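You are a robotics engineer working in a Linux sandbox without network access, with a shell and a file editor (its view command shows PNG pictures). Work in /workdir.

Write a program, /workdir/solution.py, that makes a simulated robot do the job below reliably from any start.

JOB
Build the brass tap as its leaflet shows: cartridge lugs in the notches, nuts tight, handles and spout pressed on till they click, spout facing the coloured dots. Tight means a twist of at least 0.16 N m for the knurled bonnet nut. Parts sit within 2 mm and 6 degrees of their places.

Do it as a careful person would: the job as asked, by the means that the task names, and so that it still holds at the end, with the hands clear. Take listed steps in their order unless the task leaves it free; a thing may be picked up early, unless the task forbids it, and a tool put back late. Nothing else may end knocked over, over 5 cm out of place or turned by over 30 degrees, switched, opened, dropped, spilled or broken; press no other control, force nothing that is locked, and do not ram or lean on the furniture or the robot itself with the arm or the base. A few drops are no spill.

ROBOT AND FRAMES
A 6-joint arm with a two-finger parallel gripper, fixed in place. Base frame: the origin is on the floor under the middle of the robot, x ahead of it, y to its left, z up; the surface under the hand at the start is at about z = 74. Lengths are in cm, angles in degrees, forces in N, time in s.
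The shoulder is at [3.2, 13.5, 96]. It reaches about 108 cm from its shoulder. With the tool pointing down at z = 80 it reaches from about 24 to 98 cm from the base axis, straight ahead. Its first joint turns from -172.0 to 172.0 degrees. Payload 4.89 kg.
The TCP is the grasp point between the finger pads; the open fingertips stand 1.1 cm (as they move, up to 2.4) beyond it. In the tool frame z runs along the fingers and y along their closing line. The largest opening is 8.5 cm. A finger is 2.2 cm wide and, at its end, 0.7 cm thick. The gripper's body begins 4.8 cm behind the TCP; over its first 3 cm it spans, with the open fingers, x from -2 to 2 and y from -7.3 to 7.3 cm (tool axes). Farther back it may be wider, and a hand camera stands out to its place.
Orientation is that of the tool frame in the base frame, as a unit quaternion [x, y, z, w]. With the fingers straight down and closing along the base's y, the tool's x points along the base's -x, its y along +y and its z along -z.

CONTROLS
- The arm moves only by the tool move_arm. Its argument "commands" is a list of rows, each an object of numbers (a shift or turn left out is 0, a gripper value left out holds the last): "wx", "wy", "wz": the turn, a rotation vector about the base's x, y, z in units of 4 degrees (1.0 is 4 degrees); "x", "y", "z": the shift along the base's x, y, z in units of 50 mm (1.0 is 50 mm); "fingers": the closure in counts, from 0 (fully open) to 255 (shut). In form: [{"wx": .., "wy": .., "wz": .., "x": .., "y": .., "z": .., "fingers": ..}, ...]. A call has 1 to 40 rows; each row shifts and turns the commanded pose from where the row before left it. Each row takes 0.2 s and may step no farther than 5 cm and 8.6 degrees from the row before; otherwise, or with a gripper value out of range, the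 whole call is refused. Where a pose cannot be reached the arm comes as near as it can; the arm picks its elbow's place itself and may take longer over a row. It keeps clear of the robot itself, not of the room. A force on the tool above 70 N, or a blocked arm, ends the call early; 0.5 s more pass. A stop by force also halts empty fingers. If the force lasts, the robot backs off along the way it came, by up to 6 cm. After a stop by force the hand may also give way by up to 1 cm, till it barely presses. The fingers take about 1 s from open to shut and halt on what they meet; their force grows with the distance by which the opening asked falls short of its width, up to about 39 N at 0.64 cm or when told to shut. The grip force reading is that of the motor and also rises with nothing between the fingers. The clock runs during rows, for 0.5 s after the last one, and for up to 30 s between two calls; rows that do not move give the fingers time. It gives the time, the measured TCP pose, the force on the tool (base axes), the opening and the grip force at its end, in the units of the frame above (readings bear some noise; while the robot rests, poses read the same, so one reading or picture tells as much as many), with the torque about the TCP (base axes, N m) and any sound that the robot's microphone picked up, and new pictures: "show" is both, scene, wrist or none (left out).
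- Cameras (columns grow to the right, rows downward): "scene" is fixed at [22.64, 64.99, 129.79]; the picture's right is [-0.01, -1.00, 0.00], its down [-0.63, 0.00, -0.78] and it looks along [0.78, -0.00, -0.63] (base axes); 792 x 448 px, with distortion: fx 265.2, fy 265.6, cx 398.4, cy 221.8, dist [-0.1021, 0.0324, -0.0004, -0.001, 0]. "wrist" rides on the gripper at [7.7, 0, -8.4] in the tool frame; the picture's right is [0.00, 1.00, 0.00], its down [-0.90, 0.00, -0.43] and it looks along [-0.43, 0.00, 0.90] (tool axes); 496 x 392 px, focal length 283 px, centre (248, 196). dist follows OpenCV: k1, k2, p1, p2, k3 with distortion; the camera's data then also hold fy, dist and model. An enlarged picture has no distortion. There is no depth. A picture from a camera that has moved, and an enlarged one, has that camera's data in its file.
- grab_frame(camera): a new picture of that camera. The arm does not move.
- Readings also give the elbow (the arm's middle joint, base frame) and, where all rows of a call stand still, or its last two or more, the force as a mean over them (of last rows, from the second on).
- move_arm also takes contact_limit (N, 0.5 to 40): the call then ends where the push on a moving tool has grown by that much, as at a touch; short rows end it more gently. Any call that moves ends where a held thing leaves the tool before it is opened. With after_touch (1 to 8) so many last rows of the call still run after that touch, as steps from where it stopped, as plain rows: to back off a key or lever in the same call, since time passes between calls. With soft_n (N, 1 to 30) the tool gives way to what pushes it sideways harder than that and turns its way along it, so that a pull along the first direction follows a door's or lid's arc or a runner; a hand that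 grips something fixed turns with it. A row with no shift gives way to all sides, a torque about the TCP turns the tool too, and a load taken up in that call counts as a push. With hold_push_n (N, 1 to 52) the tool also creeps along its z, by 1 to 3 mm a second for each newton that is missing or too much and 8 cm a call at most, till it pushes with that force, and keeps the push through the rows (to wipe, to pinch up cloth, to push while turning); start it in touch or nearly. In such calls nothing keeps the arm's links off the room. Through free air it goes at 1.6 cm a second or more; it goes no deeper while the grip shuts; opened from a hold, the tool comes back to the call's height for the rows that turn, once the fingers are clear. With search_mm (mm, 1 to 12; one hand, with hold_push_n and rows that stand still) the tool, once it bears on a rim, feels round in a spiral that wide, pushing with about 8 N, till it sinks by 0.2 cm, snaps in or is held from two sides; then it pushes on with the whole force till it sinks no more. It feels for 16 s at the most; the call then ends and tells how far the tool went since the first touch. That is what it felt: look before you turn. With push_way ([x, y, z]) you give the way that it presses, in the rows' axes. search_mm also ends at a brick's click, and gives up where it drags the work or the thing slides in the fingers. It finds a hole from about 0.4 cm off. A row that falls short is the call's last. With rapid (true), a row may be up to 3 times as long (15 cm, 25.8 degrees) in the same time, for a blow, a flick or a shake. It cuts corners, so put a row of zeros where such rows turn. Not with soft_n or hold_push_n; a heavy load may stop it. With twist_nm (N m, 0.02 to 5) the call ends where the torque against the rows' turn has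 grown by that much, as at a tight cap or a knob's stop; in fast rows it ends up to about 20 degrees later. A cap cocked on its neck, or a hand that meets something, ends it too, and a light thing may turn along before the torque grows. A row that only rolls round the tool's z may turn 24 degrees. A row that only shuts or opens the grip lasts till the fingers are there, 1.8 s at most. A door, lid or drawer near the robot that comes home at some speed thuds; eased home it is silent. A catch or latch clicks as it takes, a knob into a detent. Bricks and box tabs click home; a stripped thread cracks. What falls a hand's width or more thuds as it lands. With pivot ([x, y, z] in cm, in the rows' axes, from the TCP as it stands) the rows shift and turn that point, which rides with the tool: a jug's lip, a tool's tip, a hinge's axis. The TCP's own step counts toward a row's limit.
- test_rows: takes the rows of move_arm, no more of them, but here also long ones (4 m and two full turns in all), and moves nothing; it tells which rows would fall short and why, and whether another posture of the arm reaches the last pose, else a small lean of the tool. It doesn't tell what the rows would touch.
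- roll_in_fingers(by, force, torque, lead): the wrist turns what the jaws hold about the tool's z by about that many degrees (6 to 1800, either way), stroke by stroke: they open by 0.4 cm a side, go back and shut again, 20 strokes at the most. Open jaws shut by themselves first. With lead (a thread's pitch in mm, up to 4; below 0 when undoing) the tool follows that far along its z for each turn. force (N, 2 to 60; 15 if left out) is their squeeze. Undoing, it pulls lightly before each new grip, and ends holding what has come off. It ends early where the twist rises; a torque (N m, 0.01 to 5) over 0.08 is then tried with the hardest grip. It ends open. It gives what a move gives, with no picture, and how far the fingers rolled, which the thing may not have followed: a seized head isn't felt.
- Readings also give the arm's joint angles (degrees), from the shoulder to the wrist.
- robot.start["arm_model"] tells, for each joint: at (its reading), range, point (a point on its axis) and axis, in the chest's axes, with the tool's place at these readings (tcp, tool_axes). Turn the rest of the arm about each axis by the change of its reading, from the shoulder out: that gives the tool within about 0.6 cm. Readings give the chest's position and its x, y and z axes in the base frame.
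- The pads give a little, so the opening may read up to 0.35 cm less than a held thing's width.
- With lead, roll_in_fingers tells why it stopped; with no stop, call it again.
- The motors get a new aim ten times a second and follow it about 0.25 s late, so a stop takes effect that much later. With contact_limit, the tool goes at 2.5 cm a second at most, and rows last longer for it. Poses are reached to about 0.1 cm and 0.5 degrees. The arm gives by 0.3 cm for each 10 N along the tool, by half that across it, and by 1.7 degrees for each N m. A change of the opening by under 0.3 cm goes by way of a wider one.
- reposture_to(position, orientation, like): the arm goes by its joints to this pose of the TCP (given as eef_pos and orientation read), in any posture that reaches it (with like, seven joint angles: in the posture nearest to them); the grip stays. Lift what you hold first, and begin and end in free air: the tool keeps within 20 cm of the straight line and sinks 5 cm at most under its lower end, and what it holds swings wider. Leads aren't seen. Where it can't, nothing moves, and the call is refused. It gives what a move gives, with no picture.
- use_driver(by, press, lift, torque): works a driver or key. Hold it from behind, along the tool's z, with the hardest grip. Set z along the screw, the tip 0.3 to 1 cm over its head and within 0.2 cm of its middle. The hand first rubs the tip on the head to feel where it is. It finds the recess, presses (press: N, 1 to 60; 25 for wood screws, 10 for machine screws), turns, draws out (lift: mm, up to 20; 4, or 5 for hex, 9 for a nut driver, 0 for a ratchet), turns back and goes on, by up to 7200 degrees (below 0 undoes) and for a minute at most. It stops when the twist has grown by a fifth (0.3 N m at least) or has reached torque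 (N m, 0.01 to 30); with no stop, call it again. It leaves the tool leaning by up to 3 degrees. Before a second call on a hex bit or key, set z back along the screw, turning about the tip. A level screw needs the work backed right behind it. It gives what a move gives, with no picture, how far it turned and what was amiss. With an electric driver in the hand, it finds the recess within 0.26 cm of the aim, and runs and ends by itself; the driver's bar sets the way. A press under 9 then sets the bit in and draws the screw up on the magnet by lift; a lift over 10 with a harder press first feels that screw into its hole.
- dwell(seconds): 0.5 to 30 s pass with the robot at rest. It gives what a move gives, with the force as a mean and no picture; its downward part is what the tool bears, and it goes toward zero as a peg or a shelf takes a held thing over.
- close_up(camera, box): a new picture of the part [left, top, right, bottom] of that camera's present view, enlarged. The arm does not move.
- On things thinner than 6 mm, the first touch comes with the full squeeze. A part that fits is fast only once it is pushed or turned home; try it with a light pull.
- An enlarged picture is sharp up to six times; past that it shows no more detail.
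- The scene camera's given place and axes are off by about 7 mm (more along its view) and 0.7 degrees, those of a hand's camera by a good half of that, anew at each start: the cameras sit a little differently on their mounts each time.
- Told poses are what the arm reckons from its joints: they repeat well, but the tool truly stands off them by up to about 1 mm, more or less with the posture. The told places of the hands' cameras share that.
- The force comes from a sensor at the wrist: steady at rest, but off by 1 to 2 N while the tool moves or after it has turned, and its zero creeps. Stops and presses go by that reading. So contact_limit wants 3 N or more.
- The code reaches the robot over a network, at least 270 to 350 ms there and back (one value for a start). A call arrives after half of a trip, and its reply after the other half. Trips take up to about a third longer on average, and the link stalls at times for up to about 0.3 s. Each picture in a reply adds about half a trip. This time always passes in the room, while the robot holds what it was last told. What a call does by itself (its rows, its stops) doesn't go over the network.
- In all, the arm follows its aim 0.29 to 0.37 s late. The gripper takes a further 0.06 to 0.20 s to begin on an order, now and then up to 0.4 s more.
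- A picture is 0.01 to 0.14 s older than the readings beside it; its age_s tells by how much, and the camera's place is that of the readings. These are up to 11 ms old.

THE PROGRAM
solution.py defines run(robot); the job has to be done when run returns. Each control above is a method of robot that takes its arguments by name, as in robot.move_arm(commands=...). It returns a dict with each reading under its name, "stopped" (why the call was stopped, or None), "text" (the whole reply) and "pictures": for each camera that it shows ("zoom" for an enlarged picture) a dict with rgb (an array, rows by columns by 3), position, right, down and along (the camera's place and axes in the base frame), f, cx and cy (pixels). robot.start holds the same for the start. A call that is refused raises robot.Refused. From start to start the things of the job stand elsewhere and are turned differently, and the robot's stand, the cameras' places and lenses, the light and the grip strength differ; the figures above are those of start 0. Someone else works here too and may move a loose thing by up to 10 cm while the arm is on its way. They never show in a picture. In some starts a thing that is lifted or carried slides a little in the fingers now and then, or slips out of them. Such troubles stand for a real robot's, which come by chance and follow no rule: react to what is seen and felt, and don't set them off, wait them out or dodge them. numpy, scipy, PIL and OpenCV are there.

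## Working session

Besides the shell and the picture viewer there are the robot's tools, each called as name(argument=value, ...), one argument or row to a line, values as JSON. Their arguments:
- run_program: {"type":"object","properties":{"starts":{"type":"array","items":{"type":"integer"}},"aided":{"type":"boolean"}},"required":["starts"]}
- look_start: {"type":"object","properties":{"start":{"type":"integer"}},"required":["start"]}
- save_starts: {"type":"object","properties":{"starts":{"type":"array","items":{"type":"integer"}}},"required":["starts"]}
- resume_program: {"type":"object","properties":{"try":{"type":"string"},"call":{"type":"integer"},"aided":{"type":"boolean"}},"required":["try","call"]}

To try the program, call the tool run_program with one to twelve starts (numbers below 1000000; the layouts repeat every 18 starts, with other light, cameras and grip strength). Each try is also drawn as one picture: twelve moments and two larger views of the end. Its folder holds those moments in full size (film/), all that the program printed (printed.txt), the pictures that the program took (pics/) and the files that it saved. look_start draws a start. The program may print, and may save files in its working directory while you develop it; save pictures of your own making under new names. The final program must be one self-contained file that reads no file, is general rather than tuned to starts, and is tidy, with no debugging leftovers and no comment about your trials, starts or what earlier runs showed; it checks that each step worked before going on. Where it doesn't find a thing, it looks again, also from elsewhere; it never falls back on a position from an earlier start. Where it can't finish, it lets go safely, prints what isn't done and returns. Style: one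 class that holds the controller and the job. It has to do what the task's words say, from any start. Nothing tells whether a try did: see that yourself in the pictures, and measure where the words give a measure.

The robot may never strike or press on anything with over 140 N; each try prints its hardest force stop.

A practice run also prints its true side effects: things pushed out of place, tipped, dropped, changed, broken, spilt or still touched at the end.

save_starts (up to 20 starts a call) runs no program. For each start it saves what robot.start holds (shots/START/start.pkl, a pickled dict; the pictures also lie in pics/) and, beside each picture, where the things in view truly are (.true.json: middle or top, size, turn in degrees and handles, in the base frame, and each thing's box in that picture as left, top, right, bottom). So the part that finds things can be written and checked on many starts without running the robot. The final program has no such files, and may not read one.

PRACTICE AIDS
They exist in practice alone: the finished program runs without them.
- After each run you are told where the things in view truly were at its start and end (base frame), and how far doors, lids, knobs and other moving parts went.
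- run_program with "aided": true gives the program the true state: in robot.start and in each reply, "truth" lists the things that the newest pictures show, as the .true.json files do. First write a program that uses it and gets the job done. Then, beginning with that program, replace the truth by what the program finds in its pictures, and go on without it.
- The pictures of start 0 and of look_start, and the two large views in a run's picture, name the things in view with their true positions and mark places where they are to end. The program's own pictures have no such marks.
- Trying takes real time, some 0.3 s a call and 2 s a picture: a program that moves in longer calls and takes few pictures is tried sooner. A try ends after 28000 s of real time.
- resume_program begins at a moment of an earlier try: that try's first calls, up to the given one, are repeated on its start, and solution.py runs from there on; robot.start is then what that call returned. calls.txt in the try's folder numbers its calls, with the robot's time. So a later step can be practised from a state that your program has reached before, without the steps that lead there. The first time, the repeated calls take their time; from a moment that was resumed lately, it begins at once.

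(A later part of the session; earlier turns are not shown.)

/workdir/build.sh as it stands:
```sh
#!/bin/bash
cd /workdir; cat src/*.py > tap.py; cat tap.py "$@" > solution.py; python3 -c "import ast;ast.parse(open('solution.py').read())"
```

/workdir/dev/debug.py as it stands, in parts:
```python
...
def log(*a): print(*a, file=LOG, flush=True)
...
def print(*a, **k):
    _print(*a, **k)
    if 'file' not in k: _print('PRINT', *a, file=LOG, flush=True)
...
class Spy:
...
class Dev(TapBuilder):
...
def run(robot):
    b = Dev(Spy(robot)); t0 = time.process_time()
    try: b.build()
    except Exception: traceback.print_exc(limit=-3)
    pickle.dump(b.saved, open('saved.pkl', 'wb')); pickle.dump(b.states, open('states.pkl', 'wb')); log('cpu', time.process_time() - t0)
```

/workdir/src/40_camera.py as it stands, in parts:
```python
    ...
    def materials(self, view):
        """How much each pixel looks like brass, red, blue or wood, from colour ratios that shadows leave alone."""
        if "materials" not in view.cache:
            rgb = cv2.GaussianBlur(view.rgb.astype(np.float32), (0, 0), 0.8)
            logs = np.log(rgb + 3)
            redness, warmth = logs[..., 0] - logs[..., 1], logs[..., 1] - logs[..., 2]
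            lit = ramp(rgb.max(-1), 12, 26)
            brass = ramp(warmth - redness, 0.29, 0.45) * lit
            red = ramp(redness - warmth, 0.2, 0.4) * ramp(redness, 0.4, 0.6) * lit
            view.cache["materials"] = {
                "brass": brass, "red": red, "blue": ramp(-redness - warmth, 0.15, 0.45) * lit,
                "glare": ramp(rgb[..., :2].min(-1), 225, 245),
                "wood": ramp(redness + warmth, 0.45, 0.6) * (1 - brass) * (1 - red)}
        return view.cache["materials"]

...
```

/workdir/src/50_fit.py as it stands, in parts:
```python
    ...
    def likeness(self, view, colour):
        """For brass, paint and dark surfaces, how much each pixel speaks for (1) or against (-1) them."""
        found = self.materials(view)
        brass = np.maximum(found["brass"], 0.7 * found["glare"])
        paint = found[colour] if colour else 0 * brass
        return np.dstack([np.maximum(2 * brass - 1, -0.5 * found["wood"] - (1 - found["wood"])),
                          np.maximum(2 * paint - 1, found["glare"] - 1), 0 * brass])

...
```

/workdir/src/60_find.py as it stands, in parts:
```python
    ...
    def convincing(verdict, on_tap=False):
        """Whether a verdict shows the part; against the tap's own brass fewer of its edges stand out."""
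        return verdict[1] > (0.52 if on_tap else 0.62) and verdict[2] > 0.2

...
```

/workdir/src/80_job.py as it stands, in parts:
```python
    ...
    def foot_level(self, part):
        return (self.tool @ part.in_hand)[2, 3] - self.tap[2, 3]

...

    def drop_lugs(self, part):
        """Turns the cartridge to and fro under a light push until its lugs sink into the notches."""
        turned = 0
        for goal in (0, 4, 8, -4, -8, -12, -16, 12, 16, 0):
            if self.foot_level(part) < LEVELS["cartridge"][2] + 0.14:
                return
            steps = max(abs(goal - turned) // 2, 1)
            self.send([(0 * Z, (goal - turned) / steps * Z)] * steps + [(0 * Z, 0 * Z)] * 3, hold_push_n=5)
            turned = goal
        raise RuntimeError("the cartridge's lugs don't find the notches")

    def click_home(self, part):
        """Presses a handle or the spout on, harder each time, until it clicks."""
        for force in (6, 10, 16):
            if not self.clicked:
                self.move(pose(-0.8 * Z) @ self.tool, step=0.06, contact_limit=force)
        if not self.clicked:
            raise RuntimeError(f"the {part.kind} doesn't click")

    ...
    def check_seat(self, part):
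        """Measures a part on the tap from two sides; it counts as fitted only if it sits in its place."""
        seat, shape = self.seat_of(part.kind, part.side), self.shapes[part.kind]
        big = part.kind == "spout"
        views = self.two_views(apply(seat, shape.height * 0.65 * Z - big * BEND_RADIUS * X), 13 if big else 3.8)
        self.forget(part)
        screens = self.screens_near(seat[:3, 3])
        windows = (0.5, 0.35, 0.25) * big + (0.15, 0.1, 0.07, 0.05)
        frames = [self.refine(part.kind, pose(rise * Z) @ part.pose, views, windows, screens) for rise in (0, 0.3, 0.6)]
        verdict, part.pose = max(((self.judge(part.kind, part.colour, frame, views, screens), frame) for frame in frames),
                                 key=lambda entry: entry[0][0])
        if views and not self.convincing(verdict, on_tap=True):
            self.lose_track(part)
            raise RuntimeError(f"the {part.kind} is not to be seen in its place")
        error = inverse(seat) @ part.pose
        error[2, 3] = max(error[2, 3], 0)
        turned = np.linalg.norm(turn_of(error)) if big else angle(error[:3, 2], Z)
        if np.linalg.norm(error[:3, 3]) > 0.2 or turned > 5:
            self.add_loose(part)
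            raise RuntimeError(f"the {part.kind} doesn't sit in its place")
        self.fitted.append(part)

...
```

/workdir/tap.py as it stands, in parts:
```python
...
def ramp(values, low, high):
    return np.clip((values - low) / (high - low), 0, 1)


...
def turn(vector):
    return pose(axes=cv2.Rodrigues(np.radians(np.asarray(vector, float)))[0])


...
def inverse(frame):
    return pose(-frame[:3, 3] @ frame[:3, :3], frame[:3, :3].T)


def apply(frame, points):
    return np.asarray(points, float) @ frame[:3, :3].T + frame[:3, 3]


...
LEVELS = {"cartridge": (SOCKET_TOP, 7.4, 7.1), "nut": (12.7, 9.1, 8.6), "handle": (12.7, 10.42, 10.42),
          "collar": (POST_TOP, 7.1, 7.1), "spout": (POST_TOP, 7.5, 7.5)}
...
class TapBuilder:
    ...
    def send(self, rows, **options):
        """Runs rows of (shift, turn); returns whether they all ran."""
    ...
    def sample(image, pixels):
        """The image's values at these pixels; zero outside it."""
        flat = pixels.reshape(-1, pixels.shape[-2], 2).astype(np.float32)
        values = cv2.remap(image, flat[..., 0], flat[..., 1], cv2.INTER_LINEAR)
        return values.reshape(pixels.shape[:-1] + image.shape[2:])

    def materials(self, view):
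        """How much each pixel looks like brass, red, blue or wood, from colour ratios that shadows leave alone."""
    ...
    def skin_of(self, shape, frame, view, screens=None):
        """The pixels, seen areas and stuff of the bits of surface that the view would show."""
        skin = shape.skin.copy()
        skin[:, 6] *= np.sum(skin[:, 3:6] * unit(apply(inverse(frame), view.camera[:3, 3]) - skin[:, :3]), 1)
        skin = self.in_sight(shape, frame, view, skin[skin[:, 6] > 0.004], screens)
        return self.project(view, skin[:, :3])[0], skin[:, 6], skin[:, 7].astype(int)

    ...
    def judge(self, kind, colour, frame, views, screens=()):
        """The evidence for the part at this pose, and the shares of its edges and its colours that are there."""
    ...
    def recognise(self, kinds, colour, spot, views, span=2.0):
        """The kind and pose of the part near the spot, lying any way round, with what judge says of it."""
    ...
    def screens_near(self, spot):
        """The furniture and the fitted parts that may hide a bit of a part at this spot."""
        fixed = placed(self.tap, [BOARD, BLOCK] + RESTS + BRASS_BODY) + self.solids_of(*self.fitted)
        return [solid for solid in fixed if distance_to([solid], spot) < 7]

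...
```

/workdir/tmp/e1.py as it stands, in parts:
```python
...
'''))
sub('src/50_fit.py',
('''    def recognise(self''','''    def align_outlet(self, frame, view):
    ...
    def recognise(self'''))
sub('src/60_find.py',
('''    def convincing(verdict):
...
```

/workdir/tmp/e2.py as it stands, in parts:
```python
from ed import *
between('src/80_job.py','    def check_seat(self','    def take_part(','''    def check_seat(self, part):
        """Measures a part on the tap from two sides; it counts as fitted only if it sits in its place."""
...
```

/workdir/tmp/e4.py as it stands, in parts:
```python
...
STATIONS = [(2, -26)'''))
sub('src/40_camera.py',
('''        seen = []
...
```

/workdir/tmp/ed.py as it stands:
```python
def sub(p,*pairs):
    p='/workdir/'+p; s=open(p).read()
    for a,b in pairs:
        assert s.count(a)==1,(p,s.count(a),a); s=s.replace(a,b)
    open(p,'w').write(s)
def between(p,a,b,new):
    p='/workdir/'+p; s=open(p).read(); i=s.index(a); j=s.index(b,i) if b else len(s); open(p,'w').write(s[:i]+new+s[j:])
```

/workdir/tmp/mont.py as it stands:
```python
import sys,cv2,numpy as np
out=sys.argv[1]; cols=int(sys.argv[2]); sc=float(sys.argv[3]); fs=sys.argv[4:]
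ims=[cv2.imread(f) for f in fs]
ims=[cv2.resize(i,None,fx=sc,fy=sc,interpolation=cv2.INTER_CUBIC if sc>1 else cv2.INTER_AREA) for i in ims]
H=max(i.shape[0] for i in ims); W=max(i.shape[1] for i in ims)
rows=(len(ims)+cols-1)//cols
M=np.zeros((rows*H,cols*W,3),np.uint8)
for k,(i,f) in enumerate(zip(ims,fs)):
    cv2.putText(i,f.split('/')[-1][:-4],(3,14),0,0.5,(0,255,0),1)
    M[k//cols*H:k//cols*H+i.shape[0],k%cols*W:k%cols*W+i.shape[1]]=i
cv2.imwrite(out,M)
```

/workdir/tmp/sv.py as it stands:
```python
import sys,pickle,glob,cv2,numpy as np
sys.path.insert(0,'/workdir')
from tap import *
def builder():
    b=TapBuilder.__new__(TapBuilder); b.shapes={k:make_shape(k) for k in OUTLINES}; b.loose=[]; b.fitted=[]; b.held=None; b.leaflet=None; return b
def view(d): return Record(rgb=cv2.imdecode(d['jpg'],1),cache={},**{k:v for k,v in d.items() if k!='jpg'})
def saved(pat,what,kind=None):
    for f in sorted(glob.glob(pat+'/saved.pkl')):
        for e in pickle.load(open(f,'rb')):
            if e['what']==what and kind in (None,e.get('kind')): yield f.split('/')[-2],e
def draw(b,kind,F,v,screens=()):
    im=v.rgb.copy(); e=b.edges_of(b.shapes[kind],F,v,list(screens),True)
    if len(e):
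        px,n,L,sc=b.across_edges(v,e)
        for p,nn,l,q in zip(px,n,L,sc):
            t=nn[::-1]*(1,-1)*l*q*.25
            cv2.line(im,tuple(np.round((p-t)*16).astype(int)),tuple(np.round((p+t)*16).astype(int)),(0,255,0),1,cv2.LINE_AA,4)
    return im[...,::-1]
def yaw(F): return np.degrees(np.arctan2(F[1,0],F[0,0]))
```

```bash
cd /workdir; python3 tmp/sum.py 024; grep -h "HAND spout\|SEAT spout" runs/024*/log.txt | cut -c1-200; python3 tmp/mont.py tmp/m.jpg 2 0.6 $(for d in runs/024*; do ls $d/v*hand_spout* | tail -1; done)
```

```text
024_start14 501 calls; seat worst 0.19 cm 2.0 deg edge 0.77: sur id? id? id? id? id? id? id? id? id? sur id? id? id? id? id? id? id? id? id? id? id? id? id? id? sur |cartr |cartb s tw tw tw tw tw tw tw tw |nutr |nutb <the nut is no longer where it was seen.> |nutb sur sur s |handr |handb |collm s |spoum yaw-0.3 <The tap is built.>
024_start16 288 calls; seat worst 0.14 cm 1.7 deg edge 0.85: sur |cartr |cartb |nutr |nutb |handr |handb |collm |spoum yaw1.9 <The tap is built.>
024_start17 345 calls; seat worst 0.15 cm 1.7 deg edge 0.86: sur |cartr |cartb s |nutr <the fingers did not close on the nut as planned.> |nutr sur |nutb put |handr |handb |collm s |spoum <the spout is no longer where it was seen.> |spoum sur s yaw0.8 <The tap is built.>
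024_start6 286 calls; seat worst 0.08 cm 1.2 deg edge 0.82: sur |cartr |cartb s |nutr |nutb |handr |handb |collm |spoum s yaw0.6 <The tap is built.>
024_start9 300 calls; seat worst 0.15 cm 1.0 deg edge 0.86: sur |cartr |cartb |nutr <the nut is no longer where it was seen.> |nutr sur s |nutb |handr |handb |collm |spoum yaw-0.8 <The tap is built.>
HAND spout True [30.28, 0.9, 0.65] shift [0.13, -0.09, -0.08] turn [0.7, 0.6, 0.2] vs truth ([-0.3, -5.75, 0.05], 90, -74.0, -0.0)
HAND spout True [29.14, 0.78, 0.84] shift [0.01, 0.03, -0.04] turn [-0.7, 0.3, -0.6] vs truth ([-0.35, -0.09, 5.65], 1, -89.0, 1.1)
CHECK_SEAT spout
SEAT spout [-0.08, -0.04, -0.29] tilt 0.1 yaw -0.3 2 [116.02, 0.77, 0.54] (-90.0, 0, 81.5)
HAND spout True [31.68, 0.94, 0.66] shift [0.09, -0.04, 0.01] turn [0.7, -0.2, 0.2] vs truth ([-0.33, -5.6, 0.07], 90, 179.0, 0.3)
HAND spout True [33.24, 0.86, 0.88] shift [0.02, 0.0, -0.06] turn [0.4, 0.3, 0.3] vs truth ([-0.29, -0.0, 5.59], 1, -89.0, -0.0)
CHECK_SEAT spout
SEAT spout [-0.07, -0.12, -0.25] tilt 0.8 yaw 1.9 2 [131.78, 0.85, 0.61] (-88.0, 0, 81.5)
HAND spout True [33.97, 0.93, 0.77] shift [0.05, -0.03, -0.05] turn [-0.3, 0.3, -0.6] vs truth ([3.83, -3.94, -0.22], 90, 81.0, 45.7)
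HAND spout True [33.07, 0.86, 0.88] shift [0.0, -0.02, -0.04] turn [0.4, 0.2, 0.2] vs truth ([-0.04, -0.19, 5.61], 1, -44.0, 45.1)
CHECK_SEAT spout
SEAT spout [-0.01, 0.01, -0.34] tilt 0.2 yaw 0.8 2 [138.37, 0.87, 0.65] (-44.0, 0, 81.5)
HAND spout True [35.1, 0.93, 0.85] shift [0.03, -0.09, -0.04] turn [0.0, 0.3, -0.5] vs truth ([-0.39, -5.68, -0.21], 90, -126.0, -0.0)
HAND spout True [33.07, 0.84, 0.91] shift [0.01, 0.03, -0.05] turn [0.3, 0.3, 0.7] vs truth ([-0.41, -0.16, 5.67], 0, -91.0, -0.7)
CHECK_SEAT spout
SEAT spout [0.01, 0.02, -0.28] tilt 0.4 yaw 0.6 2 [155.14, 0.87, 0.73] (-90.0, 0, 81.5)
HAND spout True [36.13, 0.92, 0.84] shift [0.04, -0.04, -0.04] turn [0.7, 0.2, 0.5] vs truth ([-0.16, -5.63, -0.04], 90, 121.0, 0.2)
HAND spout True [33.36, 0.84, 0.87] shift [0.0, 0.03, -0.04] turn [-0.7, 0.2, -0.5] vs truth ([-0.26, -0.15, 5.62], 0, -89.0, 0.7)
CHECK_SEAT spout
SEAT spout [-0.03, -0.15, -0.29] tilt 0.2 yaw -0.8 2 [136.51, 0.86, 0.63] (-90.0, 0, 81.5)
```

View /workdir/tmp/m.jpg

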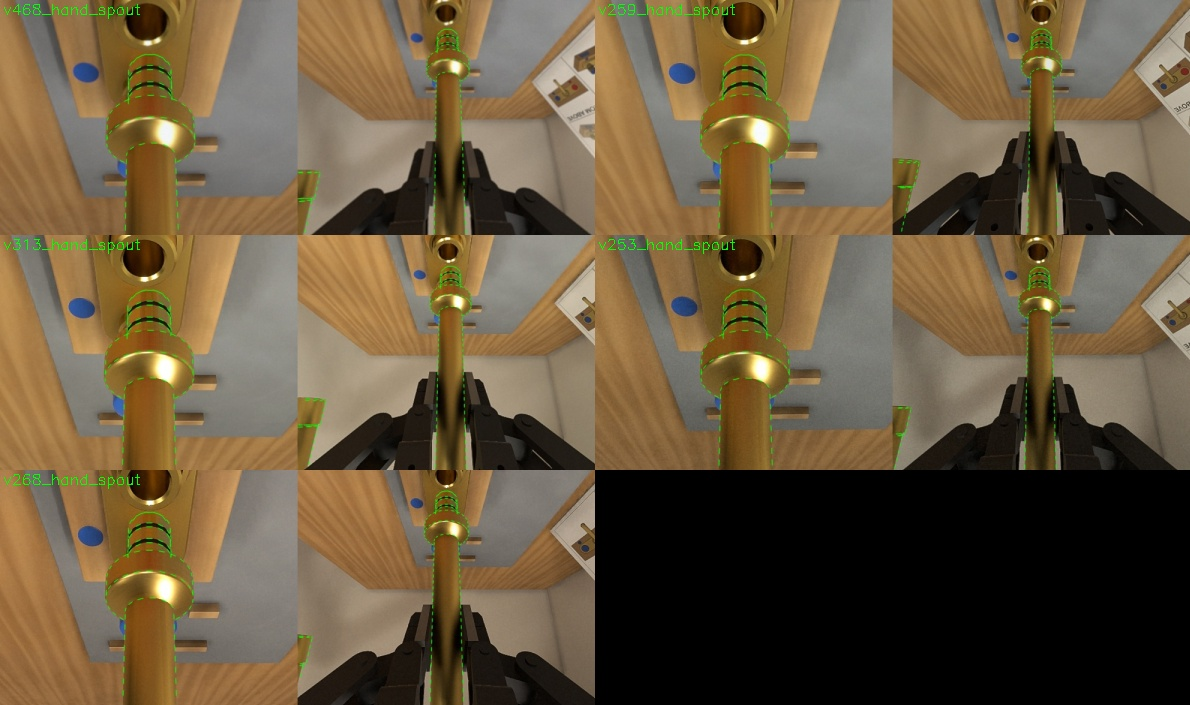

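```bash
cd /workdir && grep -h "^IDENT\|^SURVEY" runs/024_start14/log.txt | cut -c1-100 | head -42; grep -n -A26 "LOWER_ONTO_TAP cartridge blue" runs/024_start14/log.txt | cut -c1-200; grep -h "^SEAT" runs/02[234]*/log.txt | awk '{k=$2; gsub(/[\],]/,"",$5); z=$5; if(!(k in mn)||z<mn[k])mn[k]=z; if(!(k in mx)||z>mx[k])mx[k]=z} END{for(k in mn)print k,mn[k],mx[k]}'
```

```text
SURVEY [(2, -26), (2, 0), (2, 28), (15, 30), (15, 3), (15, -24)]
IDENT [1.0, -33.6, 1.0] 2 None
IDENT [1.0, -33.6, 1.0] 3 None
IDENT [13.1, 21.1, 3.0] 2 ('handle', 'blue', 0.0)
IDENT [6.6, -20.3, 3.0] 2 None
IDENT [6.6, -20.3, 3.0] 3 None
IDENT [-0.3, -36.1, 2.0] 2 None
IDENT [-0.3, -36.1, 2.0] 3 None
IDENT [1.8, -36.3, 2.0] 2 None
IDENT [1.8, -36.3, 2.0] 3 None
IDENT [-10.7, 22.0, 2.5] 2 ('handle', 'red', 25.0)
IDENT [-10.7, 22.0, 2.5] 3 ('handle', 'red', 25.5)
IDENT [5.3, -35.0, 2.5] 2 None
IDENT [5.3, -35.0, 2.5] 3 None
IDENT [6.9, -31.2, 2.5] 2 None
IDENT [6.9, -31.2, 2.5] 3 None
IDENT [17.9, 14.7, 3.0] 2 ('cartridge', 'blue', 0.0)
IDENT [-1.8, -35.5, 2.5] 2 None
IDENT [-1.8, -35.5, 2.5] 3 None
IDENT [8.4, 5.2, 4.5] 2 ('cartridge', 'red', 0.0)
IDENT [-8.3, 34.0, 2.0] 2 ('nut', None, 0.0)
IDENT [-3.5, -30.5, 3.0] 2 None
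IDENT [-3.5, -30.5, 3.0] 3 None
IDENT [6.5, -28.8, 3.0] 2 None
IDENT [6.5, -28.8, 3.0] 3 None
IDENT [-5.4, 27.3, 2.5] 2 ('nut', None, 0.0)
SURVEY [(2, -26), (2, 0), (2, 28), (15, 30), (15, 3), (15, -24)]
IDENT [0.6, -33.8, 2.0] 2 None
IDENT [0.6, -33.8, 2.0] 3 None
IDENT [6.3, -19.9, 3.0] 2 None
IDENT [6.3, -19.9, 3.0] 3 None
IDENT [2.1, -36.4, 2.5] 2 None
IDENT [2.1, -36.4, 2.5] 3 None
IDENT [-3.3, -30.5, 3.0] 2 None
IDENT [-3.3, -30.5, 3.0] 3 None
IDENT [-2.0, -33.8, 2.5] 2 None
IDENT [-2.0, -33.8, 2.5] 3 None
IDENT [-0.6, -35.9, 1.5] 2 None
IDENT [-0.6, -35.9, 1.5] 3 None
IDENT [3.9, -36.0, 2.5] 2 None
IDENT [3.9, -36.0, 2.5] 3 None
IDENT [6.9, -30.6, 2.5] 2 None
391:LOWER_ONTO_TAP cartridge blue
392-  285 move_arm t622 {} 9 [61.91, 3.96, 91.49] F [0.2, 0.8, -1.6] T [-0.16, 0.01, 0.02] w 1.48 
393-  286 close_up [155, 176, 346, 327]
394-HAND cartridge True [17.76, 0.94, 0.54] shift [0.1, 0.02, 0.04] turn [-0.5, -1.2, 10.8] vs truth ([-0.09, 0.11, 0.19], 1, 79.0, -100.6)
395-  287 move_arm t624 {} 3 [61.97, 3.84, 89.64] F [0.2, 0.3, -1.0] T [-0.06, 0.01, 0.02] w 1.48 
396-  288 move_arm t627 {'contact_limit': 5} 27 [61.94, 3.89, 88.96] F [-0.1, 1.0, -0.7] T [-0.1, 0.06, -0.01] w 1.48 ['stopped in row 9: the force on the tool changed by as much as was aske']
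397-  289 move_arm t636 {'hold_push_n': 11, 'search_mm': 4, 'push_way': [0, 0, -1]} 10 [61.8, 3.97, 86.61] F [0.8, 1.0, 0.7] T [-0.07, -0.06, 0.01] w 1.48 ['the tool went since the first touch: [-0.16
398-LEVEL 7.31 off [-0.09, -7.34]
399-DROP_LUGS cartridge
400-  290 move_arm t638 {'hold_push_n': 5} 4 [61.82, 3.97, 86.61] F [-1.0, 0.6, 4.9] T [-0.05, -0.04, 0.0] w 1.48 
401-  291 move_arm t640 {'hold_push_n': 5} 5 [61.85, 3.98, 86.61] F [-0.3, 0.9, 5.3] T [-0.05, 0.0, -0.07] w 1.48 
402-  292 move_arm t642 {'hold_push_n': 5} 5 [61.84, 4.0, 86.6] F [1.5, -0.3, 4.7] T [-0.06, -0.07, -0.2] w 1.48 
403-  293 move_arm t644 {'hold_push_n': 5} 9 [61.84, 3.98, 86.6] F [0.2, 0.1, 4.3] T [-0.01, 0.02, 0.15] w 1.48 
404-  294 move_arm t646 {'hold_push_n': 5} 5 [61.83, 4.0, 86.59] F [1.5, 2.2, 4.3] T [-0.01, 0.0, 0.18] w 1.48 
405-  295 move_arm t648 {'hold_push_n': 5} 5 [61.84, 4.0, 86.58] F [0.9, 1.3, 4.8] T [-0.12, 0.09, 0.2] w 1.48 
406-  296 move_arm t650 {'hold_push_n': 5} 5 [61.83, 3.98, 86.57] F [1.8, -0.1, 3.7] T [-0.11, 0.05, 0.17] w 1.48 
407-  297 move_arm t655 {'hold_push_n': 5} 17 [61.83, 3.99, 86.51] F [-1.2, 0.4, 5.2] T [0.0, -0.08, -0.19] w 1.48 
408-LEVEL 7.21 off [-0.09, -7.32]
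409-LET_GO cartridge
410-  298 move_arm t657 {} 1 [61.83, 3.99, 86.51] F [-1.1, -0.1, -0.3] T [0.02, -0.14, -0.02] w 3.07 
411-  299 move_arm t659 {} 3 [61.7, 3.92, 88.8] F [-0.4, 0.5, 0.2] T [-0.07, -0.03, -0.01] w 3.07 
412-  300 move_arm t660 {} 2 [61.9, 4.06, 92.52] F [-0.6, 0.2, -0.9] T [-0.01, -0.08, -0.02] w 3.07 
413-CHECK_SEAT cartridge
414-  301 move_arm t662 {} 1 [61.9, 4.07, 92.51] F [-0.3, -0.2, -0.5] T [0.04, -0.04, -0.02] w 8.53 
415-  302 move_arm t665 {} 8 [60.6, 3.9, 92.27] F [-1.8, -0.9, 1.9] T [0.18, -0.16, 0.01] w 8.53 
416-  303 close_up [168, 127, 328, 254]
417-  304 move_arm t668 {} 9 [62.31, 3.45, 92.44] F [-0.6, -0.6, -0.2] T [0.1, -0.09, -0.02] w 8.53 
nut -0.01 0.06
cartridge -0.01 0.05
spout -0.08 -0.45
handle -0.0 0.06
collar -0.02 0.07
```

```bash
cd /workdir && cat > tmp/c2.py <<'EOF'
from sv import *
ims=[]
for name,e in saved('runs/024_start14','unknown'):
    ims.append(cv2.resize(view(e['views'][0]).rgb[...,::-1],None,fx=.4,fy=.4))
while len(ims)%6: ims.append(0*ims[0])
cv2.imwrite('tmp/m.jpg',np.vstack([np.hstack(ims[i:i+6]) for i in range(0,len(ims),6)]))
EOF
python3 tmp/c2.py
```

```text
(no output)
```

View /workdir/tmp/m.jpg

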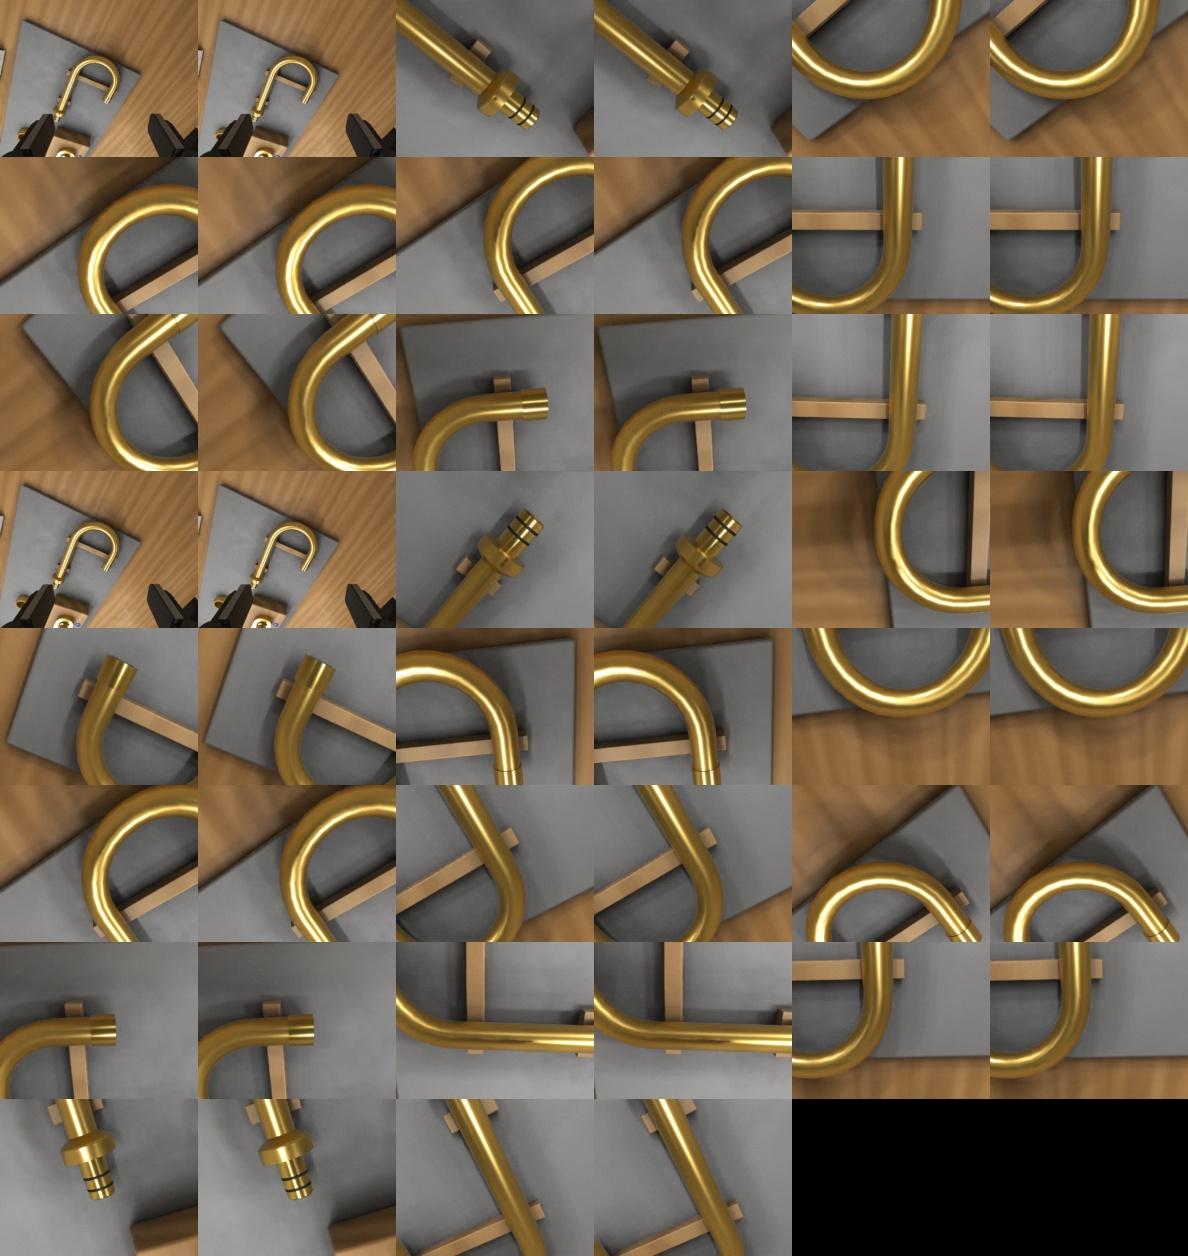

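```bash
cd /workdir && cat > tmp/c3.py <<'EOF'
from sv import *
b=builder(); es=[e for n,e in saved('runs/024_start14','unknown')]; ims=[]
for e in (es[0],es[1],es[18]):
    vs=[view(v) for v in e['views']]; b.tap=e['tap']
    k,F,v=b.recognise(['spout'],None,e['spot'],vs,5.0)
    print(np.round(apply(inverse(b.tap),e['spot']),1),np.round(apply(inverse(b.tap)@F,b.shapes['spout'].middle),1),np.round(v,2),[np.round(b.judge('spout',None,F,[x],b.screens_near(e['spot'])),2) for x in vs])
    ims.append([draw(b,'spout',F,x) for x in vs])
cv2.imwrite('tmp/m.jpg',np.hstack(ims[1]))
EOF
export OMP_NUM_THREADS=1 OPENBLAS_NUM_THREADS=1; python3 tmp/c3.py; grep -h -A1 "^LEVEL" runs/02[234]*/log.txt | grep -B1 DROP_LUGS | grep LEVEL | awk '{printf "%s ",$2}'
```

```text
[  1.  -33.6   1. ] [  1.4 -32.5   3.3] [78.95  0.82  0.  ] [array([38.76,  0.87, -0.06]), array([40.28,  0.77,  0.08])]
[  1.  -33.6   1. ] [  1.4 -32.5   3.3] [168.65   0.82   0.19] [array([40.27,  0.87, -0.05]), array([40.78,  0.77,  0.08]), array([88.66,  0.8 ,  0.51])]
[  0.6 -33.8   2. ] [  1.3 -32.5   3.3] [79.49  0.83  0.  ] [array([36.52,  0.88, -0.09]), array([42.4 ,  0.78,  0.09])]
7.03 7.07 7.05 7.0 6.99 7.03 7.07 7.0 7.06 7.06 7.04 7.04 6.98 6.99 6.99 7.03 7.08 7.06 7.07 7.02 7.03 7.04 7.03 7.31 6.99 7.01 7.03 7.02 7.11 7.07 7.03 6.99 
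```

View /workdir/tmp/m.jpg

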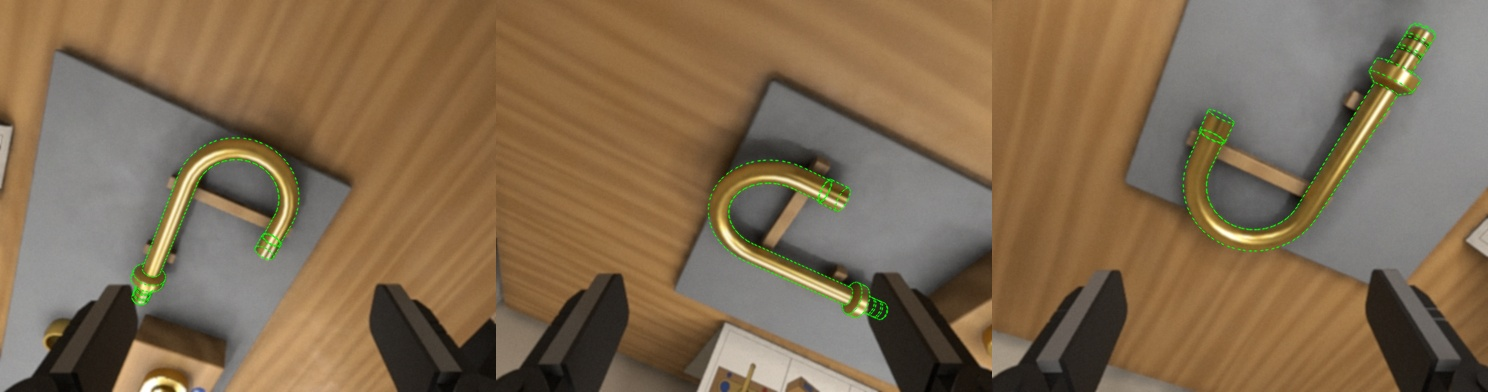

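```bash
cd /workdir && cat > tmp/c4.py <<'EOF'
from sv import *
b=builder()
def rw(rgb):
    l=np.log(cv2.GaussianBlur(rgb.astype(np.float32),(0,0),.8)+3); return np.dstack([l[...,0]-l[...,1],l[...,1]-l[...,2],rgb.max(-1).astype(np.float32)])
for name,e in saved('runs/02[234]*','seat','collar'):
    b.tap=e['tap']; out={k:[] for k in('board','block','brass')}
    for v in map(view,e['views']):
        im=rw(v.rgb)
        px,ar,st=b.skin_of(b.shapes['collar'],e['pose'],v,e['screens']); out['brass'].append(b.sample(im,px))
    for n2,h in saved('runs/'+name,'hand','spout'):
        v=view(h['view']); im=rw(v.rgb).reshape(-1,3); g=im[(abs(im[:,0])<.2)&(abs(im[:,1])<.25)&(im[:,2]>70)]; out['board'].append(g)
        w=im[(im[:,0]>.22)&(im[:,1]-im[:,0]<.25)&(im[:,2]>90)]; out['block'].append(w)
    if not out['board']: continue
    r={k:np.median(np.vstack(x),0) for k,x in out.items()}
    print(name.ljust(12),*['%s r%.2f w%.2f d%.2f v%d |'%(k,x[0],x[1],x[1]-x[0],x[2]) for k,x in r.items()])
e=[e for n,e in saved('runs/024_start14','unknown')][0]; v=view(e['views'][0]); m=b.materials(v)
cv2.imwrite('tmp/m.jpg',cv2.resize(np.hstack([v.rgb[120:320,110:320,::-1]]+[np.dstack([255*m[k][120:320,110:320]]*3).astype(np.uint8) for k in('brass','glare')]),None,fx=2,fy=2,interpolation=cv2.INTER_NEAREST))
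EOF
export OMP_NUM_THREADS=1 OPENBLAS_NUM_THREADS=1; python3 tmp/c4.py
```

```text
022_start10  board r0.01 w0.06 d0.05 v139 | block r0.24 w0.39 d0.15 v179 | brass r0.39 w1.18 d0.79 v126 |
022_start13  board r-0.01 w0.05 d0.06 v117 | block r0.24 w0.43 d0.19 v148 | brass r0.37 w1.31 d0.94 v101 |
022_start15  board r0.07 w0.06 d-0.01 v125 | block r0.32 w0.47 d0.15 v156 | brass r0.47 w1.29 d0.83 v113 |
022_start2   board r0.01 w0.04 d0.04 v146 | block r0.28 w0.50 d0.22 v169 | brass r0.38 w1.24 d0.86 v139 |
022_start4   board r-0.00 w0.00 d0.01 v123 | block r0.29 w0.46 d0.17 v130 | brass r0.40 w1.19 d0.79 v113 |
022_start8   board r0.03 w0.03 d-0.00 v147 | block r0.27 w0.41 d0.14 v183 | brass r0.41 w1.18 d0.77 v142 |
023_start11  board r0.03 w0.08 d0.05 v115 | block r0.29 w0.48 d0.19 v150 | brass r0.43 w1.32 d0.89 v110 |
023_start12  board r0.01 w0.07 d0.06 v104 | block r0.30 w0.53 d0.23 v121 | brass r0.41 w1.40 d0.99 v99 |
023_start5   board r0.03 w0.05 d0.02 v126 | block r0.31 w0.51 d0.19 v147 | brass r0.41 w1.23 d0.83 v127 |
023_start7   board r-0.02 w0.02 d0.03 v122 | block r0.26 w0.47 d0.20 v137 | brass r0.37 w1.19 d0.81 v111 |
024_start14  board r0.01 w0.00 d-0.00 v138 | block r0.28 w0.46 d0.18 v149 | brass r0.40 w1.18 d0.78 v136 |
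024_start16  board r-0.01 w0.02 d0.03 v138 | block r0.27 w0.49 d0.22 v158 | brass r0.39 w1.27 d0.88 v122 |
024_start17  board r0.01 w0.05 d0.04 v147 | block r0.28 w0.50 d0.23 v165 | brass r0.39 w1.24 d0.86 v155 |
024_start6   board r-0.00 w0.05 d0.05 v126 | block r0.28 w0.49 d0.21 v139 | brass r0.39 w1.24 d0.85 v116 |
024_start9   board r0.04 w0.05 d0.01 v131 | block r0.32 w0.50 d0.18 v156 | brass r0.43 w1.28 d0.85 v134 |
```

View /workdir/tmp/m.jpg

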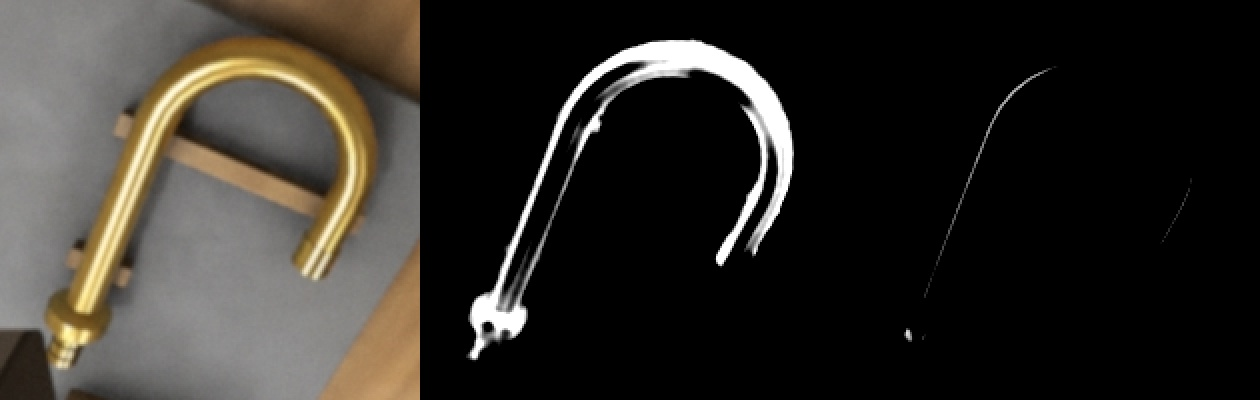

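```bash
cd /workdir && cat > tmp/e3.py <<'EOF'
from ed import *
sub('src/40_camera.py',
('''            view.cache["materials"] = {''','''            sheen = ramp(warmth - 2 * redness, 0.04, 0.14) * ramp(warmth, 0.13, 0.22) * ramp(rgb[..., 1], 110, 150)
            view.cache["materials"] = {'''),
('''"glare": ramp(rgb[..., :2].min(-1), 225, 245),''','''"glare": np.maximum(ramp(rgb[..., :2].min(-1), 225, 245), sheen),'''))
between('src/80_job.py','    def drop_lugs(','    def click_home(','''    def drop_lugs(self, part):
        """Turns the cartridge to and fro under a light push until its lugs have sunk into the notches or are held by them."""
        for sweep in (10, -30, 40, 0):
            if self.foot_level(part) < LEVELS["cartridge"][2] + 0.14:
                return
            if not self.send([(0 * Z, np.sign(sweep) * Z)] * abs(sweep), hold_push_n=5, twist_nm=0.1):
                return
        raise RuntimeError("the cartridge's lugs don't find the notches")

''')
sub('src/80_job.py',
('''        error[2, 3] = max(error[2, 3], 0)
''',''),
('''if np.linalg.norm(error[:3, 3]) > 0.2 or turned > 5:''','''if error[2, 3] > 0.18 or np.linalg.norm(error[:2, 3]) > (0.4 if big else 0.25) or turned > 5:'''))
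sub('src/60_find.py',('and verdict[2] > 0.2','and verdict[2] > 0.1'))
EOF
cd tmp && python3 e3.py && cd .. && ./build.sh dev/debug.py; export OMP_NUM_THREADS=1 OPENBLAS_NUM_THREADS=1; python3 tmp/c3.py; cat > tmp/c5.py <<'EOF'
from sv import *
b=builder(); ims=[]
es=[e for n,e in saved('runs/024_start14','unknown')]
vs=[view(es[0]['views'][0]),view(es[0]['views'][1])]+[view(e['full']) for n,e in saved('runs/024*','hand','spout')][::4]+[view(e['views'][0]) for n,e in saved('runs/023*','seat','spout') if e['views']][:3]
for v in vs:
    m=b.materials(v); im=np.dstack([m['glare'],m['brass'],m['brass']])*255; ims.append(cv2.resize(np.vstack([v.rgb[...,::-1],im.astype(np.uint8)]),None,fx=.4,fy=.4,interpolation=cv2.INTER_AREA))
cv2.imwrite('tmp/m.jpg',np.hstack(ims))
EOF
python3 tmp/c5.py
```

```text
[  1.  -33.6   1. ] [  1.4 -32.5   3.3] [123.99   0.82   0.25] [array([68.44,  0.87,  0.26]), array([55.49,  0.77,  0.24])]
[  1.  -33.6   1. ] [  1.4 -32.5   3.3] [219.44   0.82   0.36] [array([69.25,  0.87,  0.26]), array([56.1 ,  0.77,  0.24]), array([95.08,  0.8 ,  0.58])]
[  0.6 -33.8   2. ] [  1.3 -32.5   3.3] [126.88   0.83   0.26] [array([69.13,  0.88,  0.26]), array([57.56,  0.78,  0.25])]
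```

View /workdir/tmp/m.jpg

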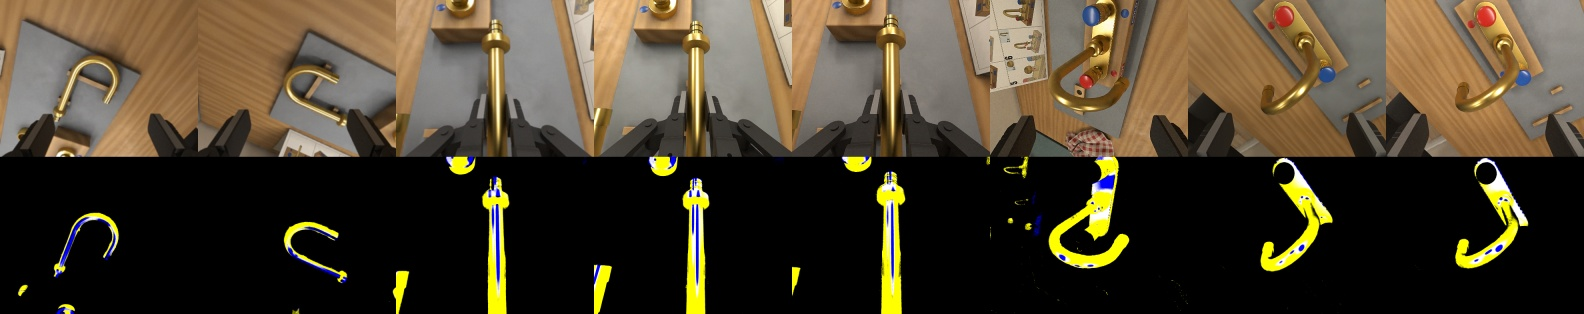

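```bash
cd /workdir && cat > tmp/e4.py <<'EOF'
from ed import *
sub('src/50_fit.py',('0.7 * found["glare"]','0.85 * found["glare"]'))
sub('dev/debug.py',('b = Dev(Spy(robot))','b = globals().get("Test", Dev)(Spy(robot))'))
EOF
cd tmp && python3 e4.py && cd .. && cat > dev/paths.py <<'EOF'

LIMIT = 900
class Test(Dev):
    once = set()
    def first(s, key):
        new = key not in s.once; s.once.add(key); return new
    def look_in_hand(s, part):
        ok = super().look_in_hand(part)
        if part.kind == 'cartridge' and getattr(s, 'mounting', False):
            part.in_hand = part.in_hand @ turn({'red': 9, 'blue': -12}[part.colour] * Z); log('TEST yaw error')
        return ok
    def lower_onto_tap(s, part, side):
        s.mounting = True
        try: super().lower_onto_tap(part, side)
        finally: s.mounting = False
        if part.kind == 'spout' and s.first('spout'): log('TEST spout redo'); raise RuntimeError('test: spout back')
    def screw_down(s, part):
        tight = super().screw_down(part)
        return tight and not s.first('nut')
EOF
./build.sh dev/debug.py dev/paths.py
```

```text
(no output)
```

run_program(
  starts=[6,17],
  aided=true,
)

```text
start 6: the program ran to its end; ended at 2223 s after 900 calls; force stops 0; side effects: none; picture: runs/025_start6/film.png
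truly, at the start (base frame, cm): red valve cartridge middle [74.2, 40.4, 78.0], turned -88.0 degrees; blue valve cartridge middle [76.7, 16.4, 78.0], turned -83.0 degrees; spout collar middle [77.4, -24.0, 76.2], turned 41.0 degrees; knurled bonnet nut middle [70.7, 21.7, 76.0], turned 4.0 degrees; red tap handle middle [76.7, 45.8, 76.7], turned 36.0 degrees; knurled bonnet nut middle [86.7, 37.5, 74.8], turned -135.0 degrees; blue tap handle middle [58.3, 46.0, 76.7], turned 93.0 degrees; brass spout middle [63.7, -15.5, 77.3], turned 99.0 degrees
truly, at the end (base frame, cm): red valve cartridge middle [64.8, 25.8, 83.9], turned -95.0 degrees; blue valve cartridge middle [63.1, 11.0, 83.9], turned -97.0 degrees; knurled bonnet nut middle [74.9, 18.5, 76.0], turned 14.0 degrees; red tap handle middle [76.7, 45.8, 76.7], turned 36.0 degrees; knurled bonnet nut middle [64.8, 25.8, 83.8], turned 46.0 degrees; blue tap handle middle [58.3, 46.0, 76.7], turned 93.0 degrees; brass spout middle [63.7, -15.5, 77.3], turned 103.0 degrees; tap body middle [64.0, 18.4, 79.7], turned -97.0 degrees; grey parts board middle [67.9, 11.5, 75.2], turned -90.0 degrees; tap leaflet middle [96.3, 9.4, 87.3], turned -91.0 degrees; red napkin middle [66.2, 63.0, 75.5], its own corners [[71.1, 66.8, 74.1], [76.5, 61.6, 74.1], [61.4, 53.1, 74.6], [58.0, 73.2, 74.1]], 35% lying open
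Setback: the nut isn't fast.
Setback: the nut left the fingers.
Setback: the nut does not go down to its place.
Setback: the nut does not go down to its place.
Traceback (most recent call last):
  File "solution.py", line 1474, in zoom
    def zoom(s, *a): s.last = super().zoom(*a); return s.last
                              ~~~~~~~~~~~~^^^^
  File "solution.py", line 501, in zoom
    return self.take_view(self.robot.close_up(camera="wrist", box=corners)["pictures"]["zoom"])
                          ~~~~~~~~~~~~~~~~~~~^^^^^^^^^^^^^^^^^^^^^^^^^^^^^
  File "solution.py", line 1452, in f
    assert s.n < LIMIT, 'too many calls'
           ^^^^^^^^^^^
AssertionError: too many calls

start 17: the program ran to its end; ended at 1332 s after 520 calls; force stops 0; side effects: none; picture: runs/025_start17/film.png
truly, at the start (base frame, cm): red valve cartridge middle [36.3, 83.2, 76.8], turned -123.0 degrees; blue valve cartridge middle [44.2, 65.8, 78.0], turned -76.0 degrees; spout collar middle [70.6, 40.4, 76.2], turned -144.0 degrees; knurled bonnet nut middle [58.7, 48.9, 76.0], turned 134.0 degrees; red tap handle middle [55.3, 56.6, 76.7], turned 31.0 degrees; knurled bonnet nut middle [30.4, 86.3, 75.4], turned -178.0 degrees; blue tap handle middle [23.8, 75.6, 76.7], turned 136.0 degrees; brass spout middle [63.0, 27.0, 77.3], turned 146.0 degrees; tap body middle [42.7, 44.8, 79.7], turned -45.0 degrees
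truly, at the end (base frame, cm): red valve cartridge middle [38.7, 54.1, 84.2], turned -148.0 degrees; blue valve cartridge middle [47.0, 41.6, 83.9], turned 123.0 degrees; spout collar middle [70.6, 40.4, 76.2], turned -144.0 degrees; knurled bonnet nut middle [38.7, 54.1, 83.8], turned -71.0 degrees; red tap handle middle [55.3, 56.6, 76.7], turned 31.0 degrees; knurled bonnet nut middle [37.1, 44.3, 77.0], turned 123.0 degrees; blue tap handle middle [23.8, 75.6, 76.7], turned 136.0 degrees; brass spout middle [63.0, 27.0, 77.3], turned 148.0 degrees; tap body middle [42.9, 47.8, 79.7], turned -56.0 degrees
Setback: the nut isn't fast.
Setback: the nut left the fingers.
Setback: the nut is no longer where it was seen.
Setback: the nut does not go down to its place.
Setback: the nut does not go down to its place.
Setback: the nut does not go down to its place.
Setback: the nut does not go down to its place.
Setback: the nut left the fingers.
Setback: the nut isn't fast.
Setback: the nut is no longer where it was seen.
Not done: red nut, blue nut, red handle, blue handle, middle collar, middle spout
```

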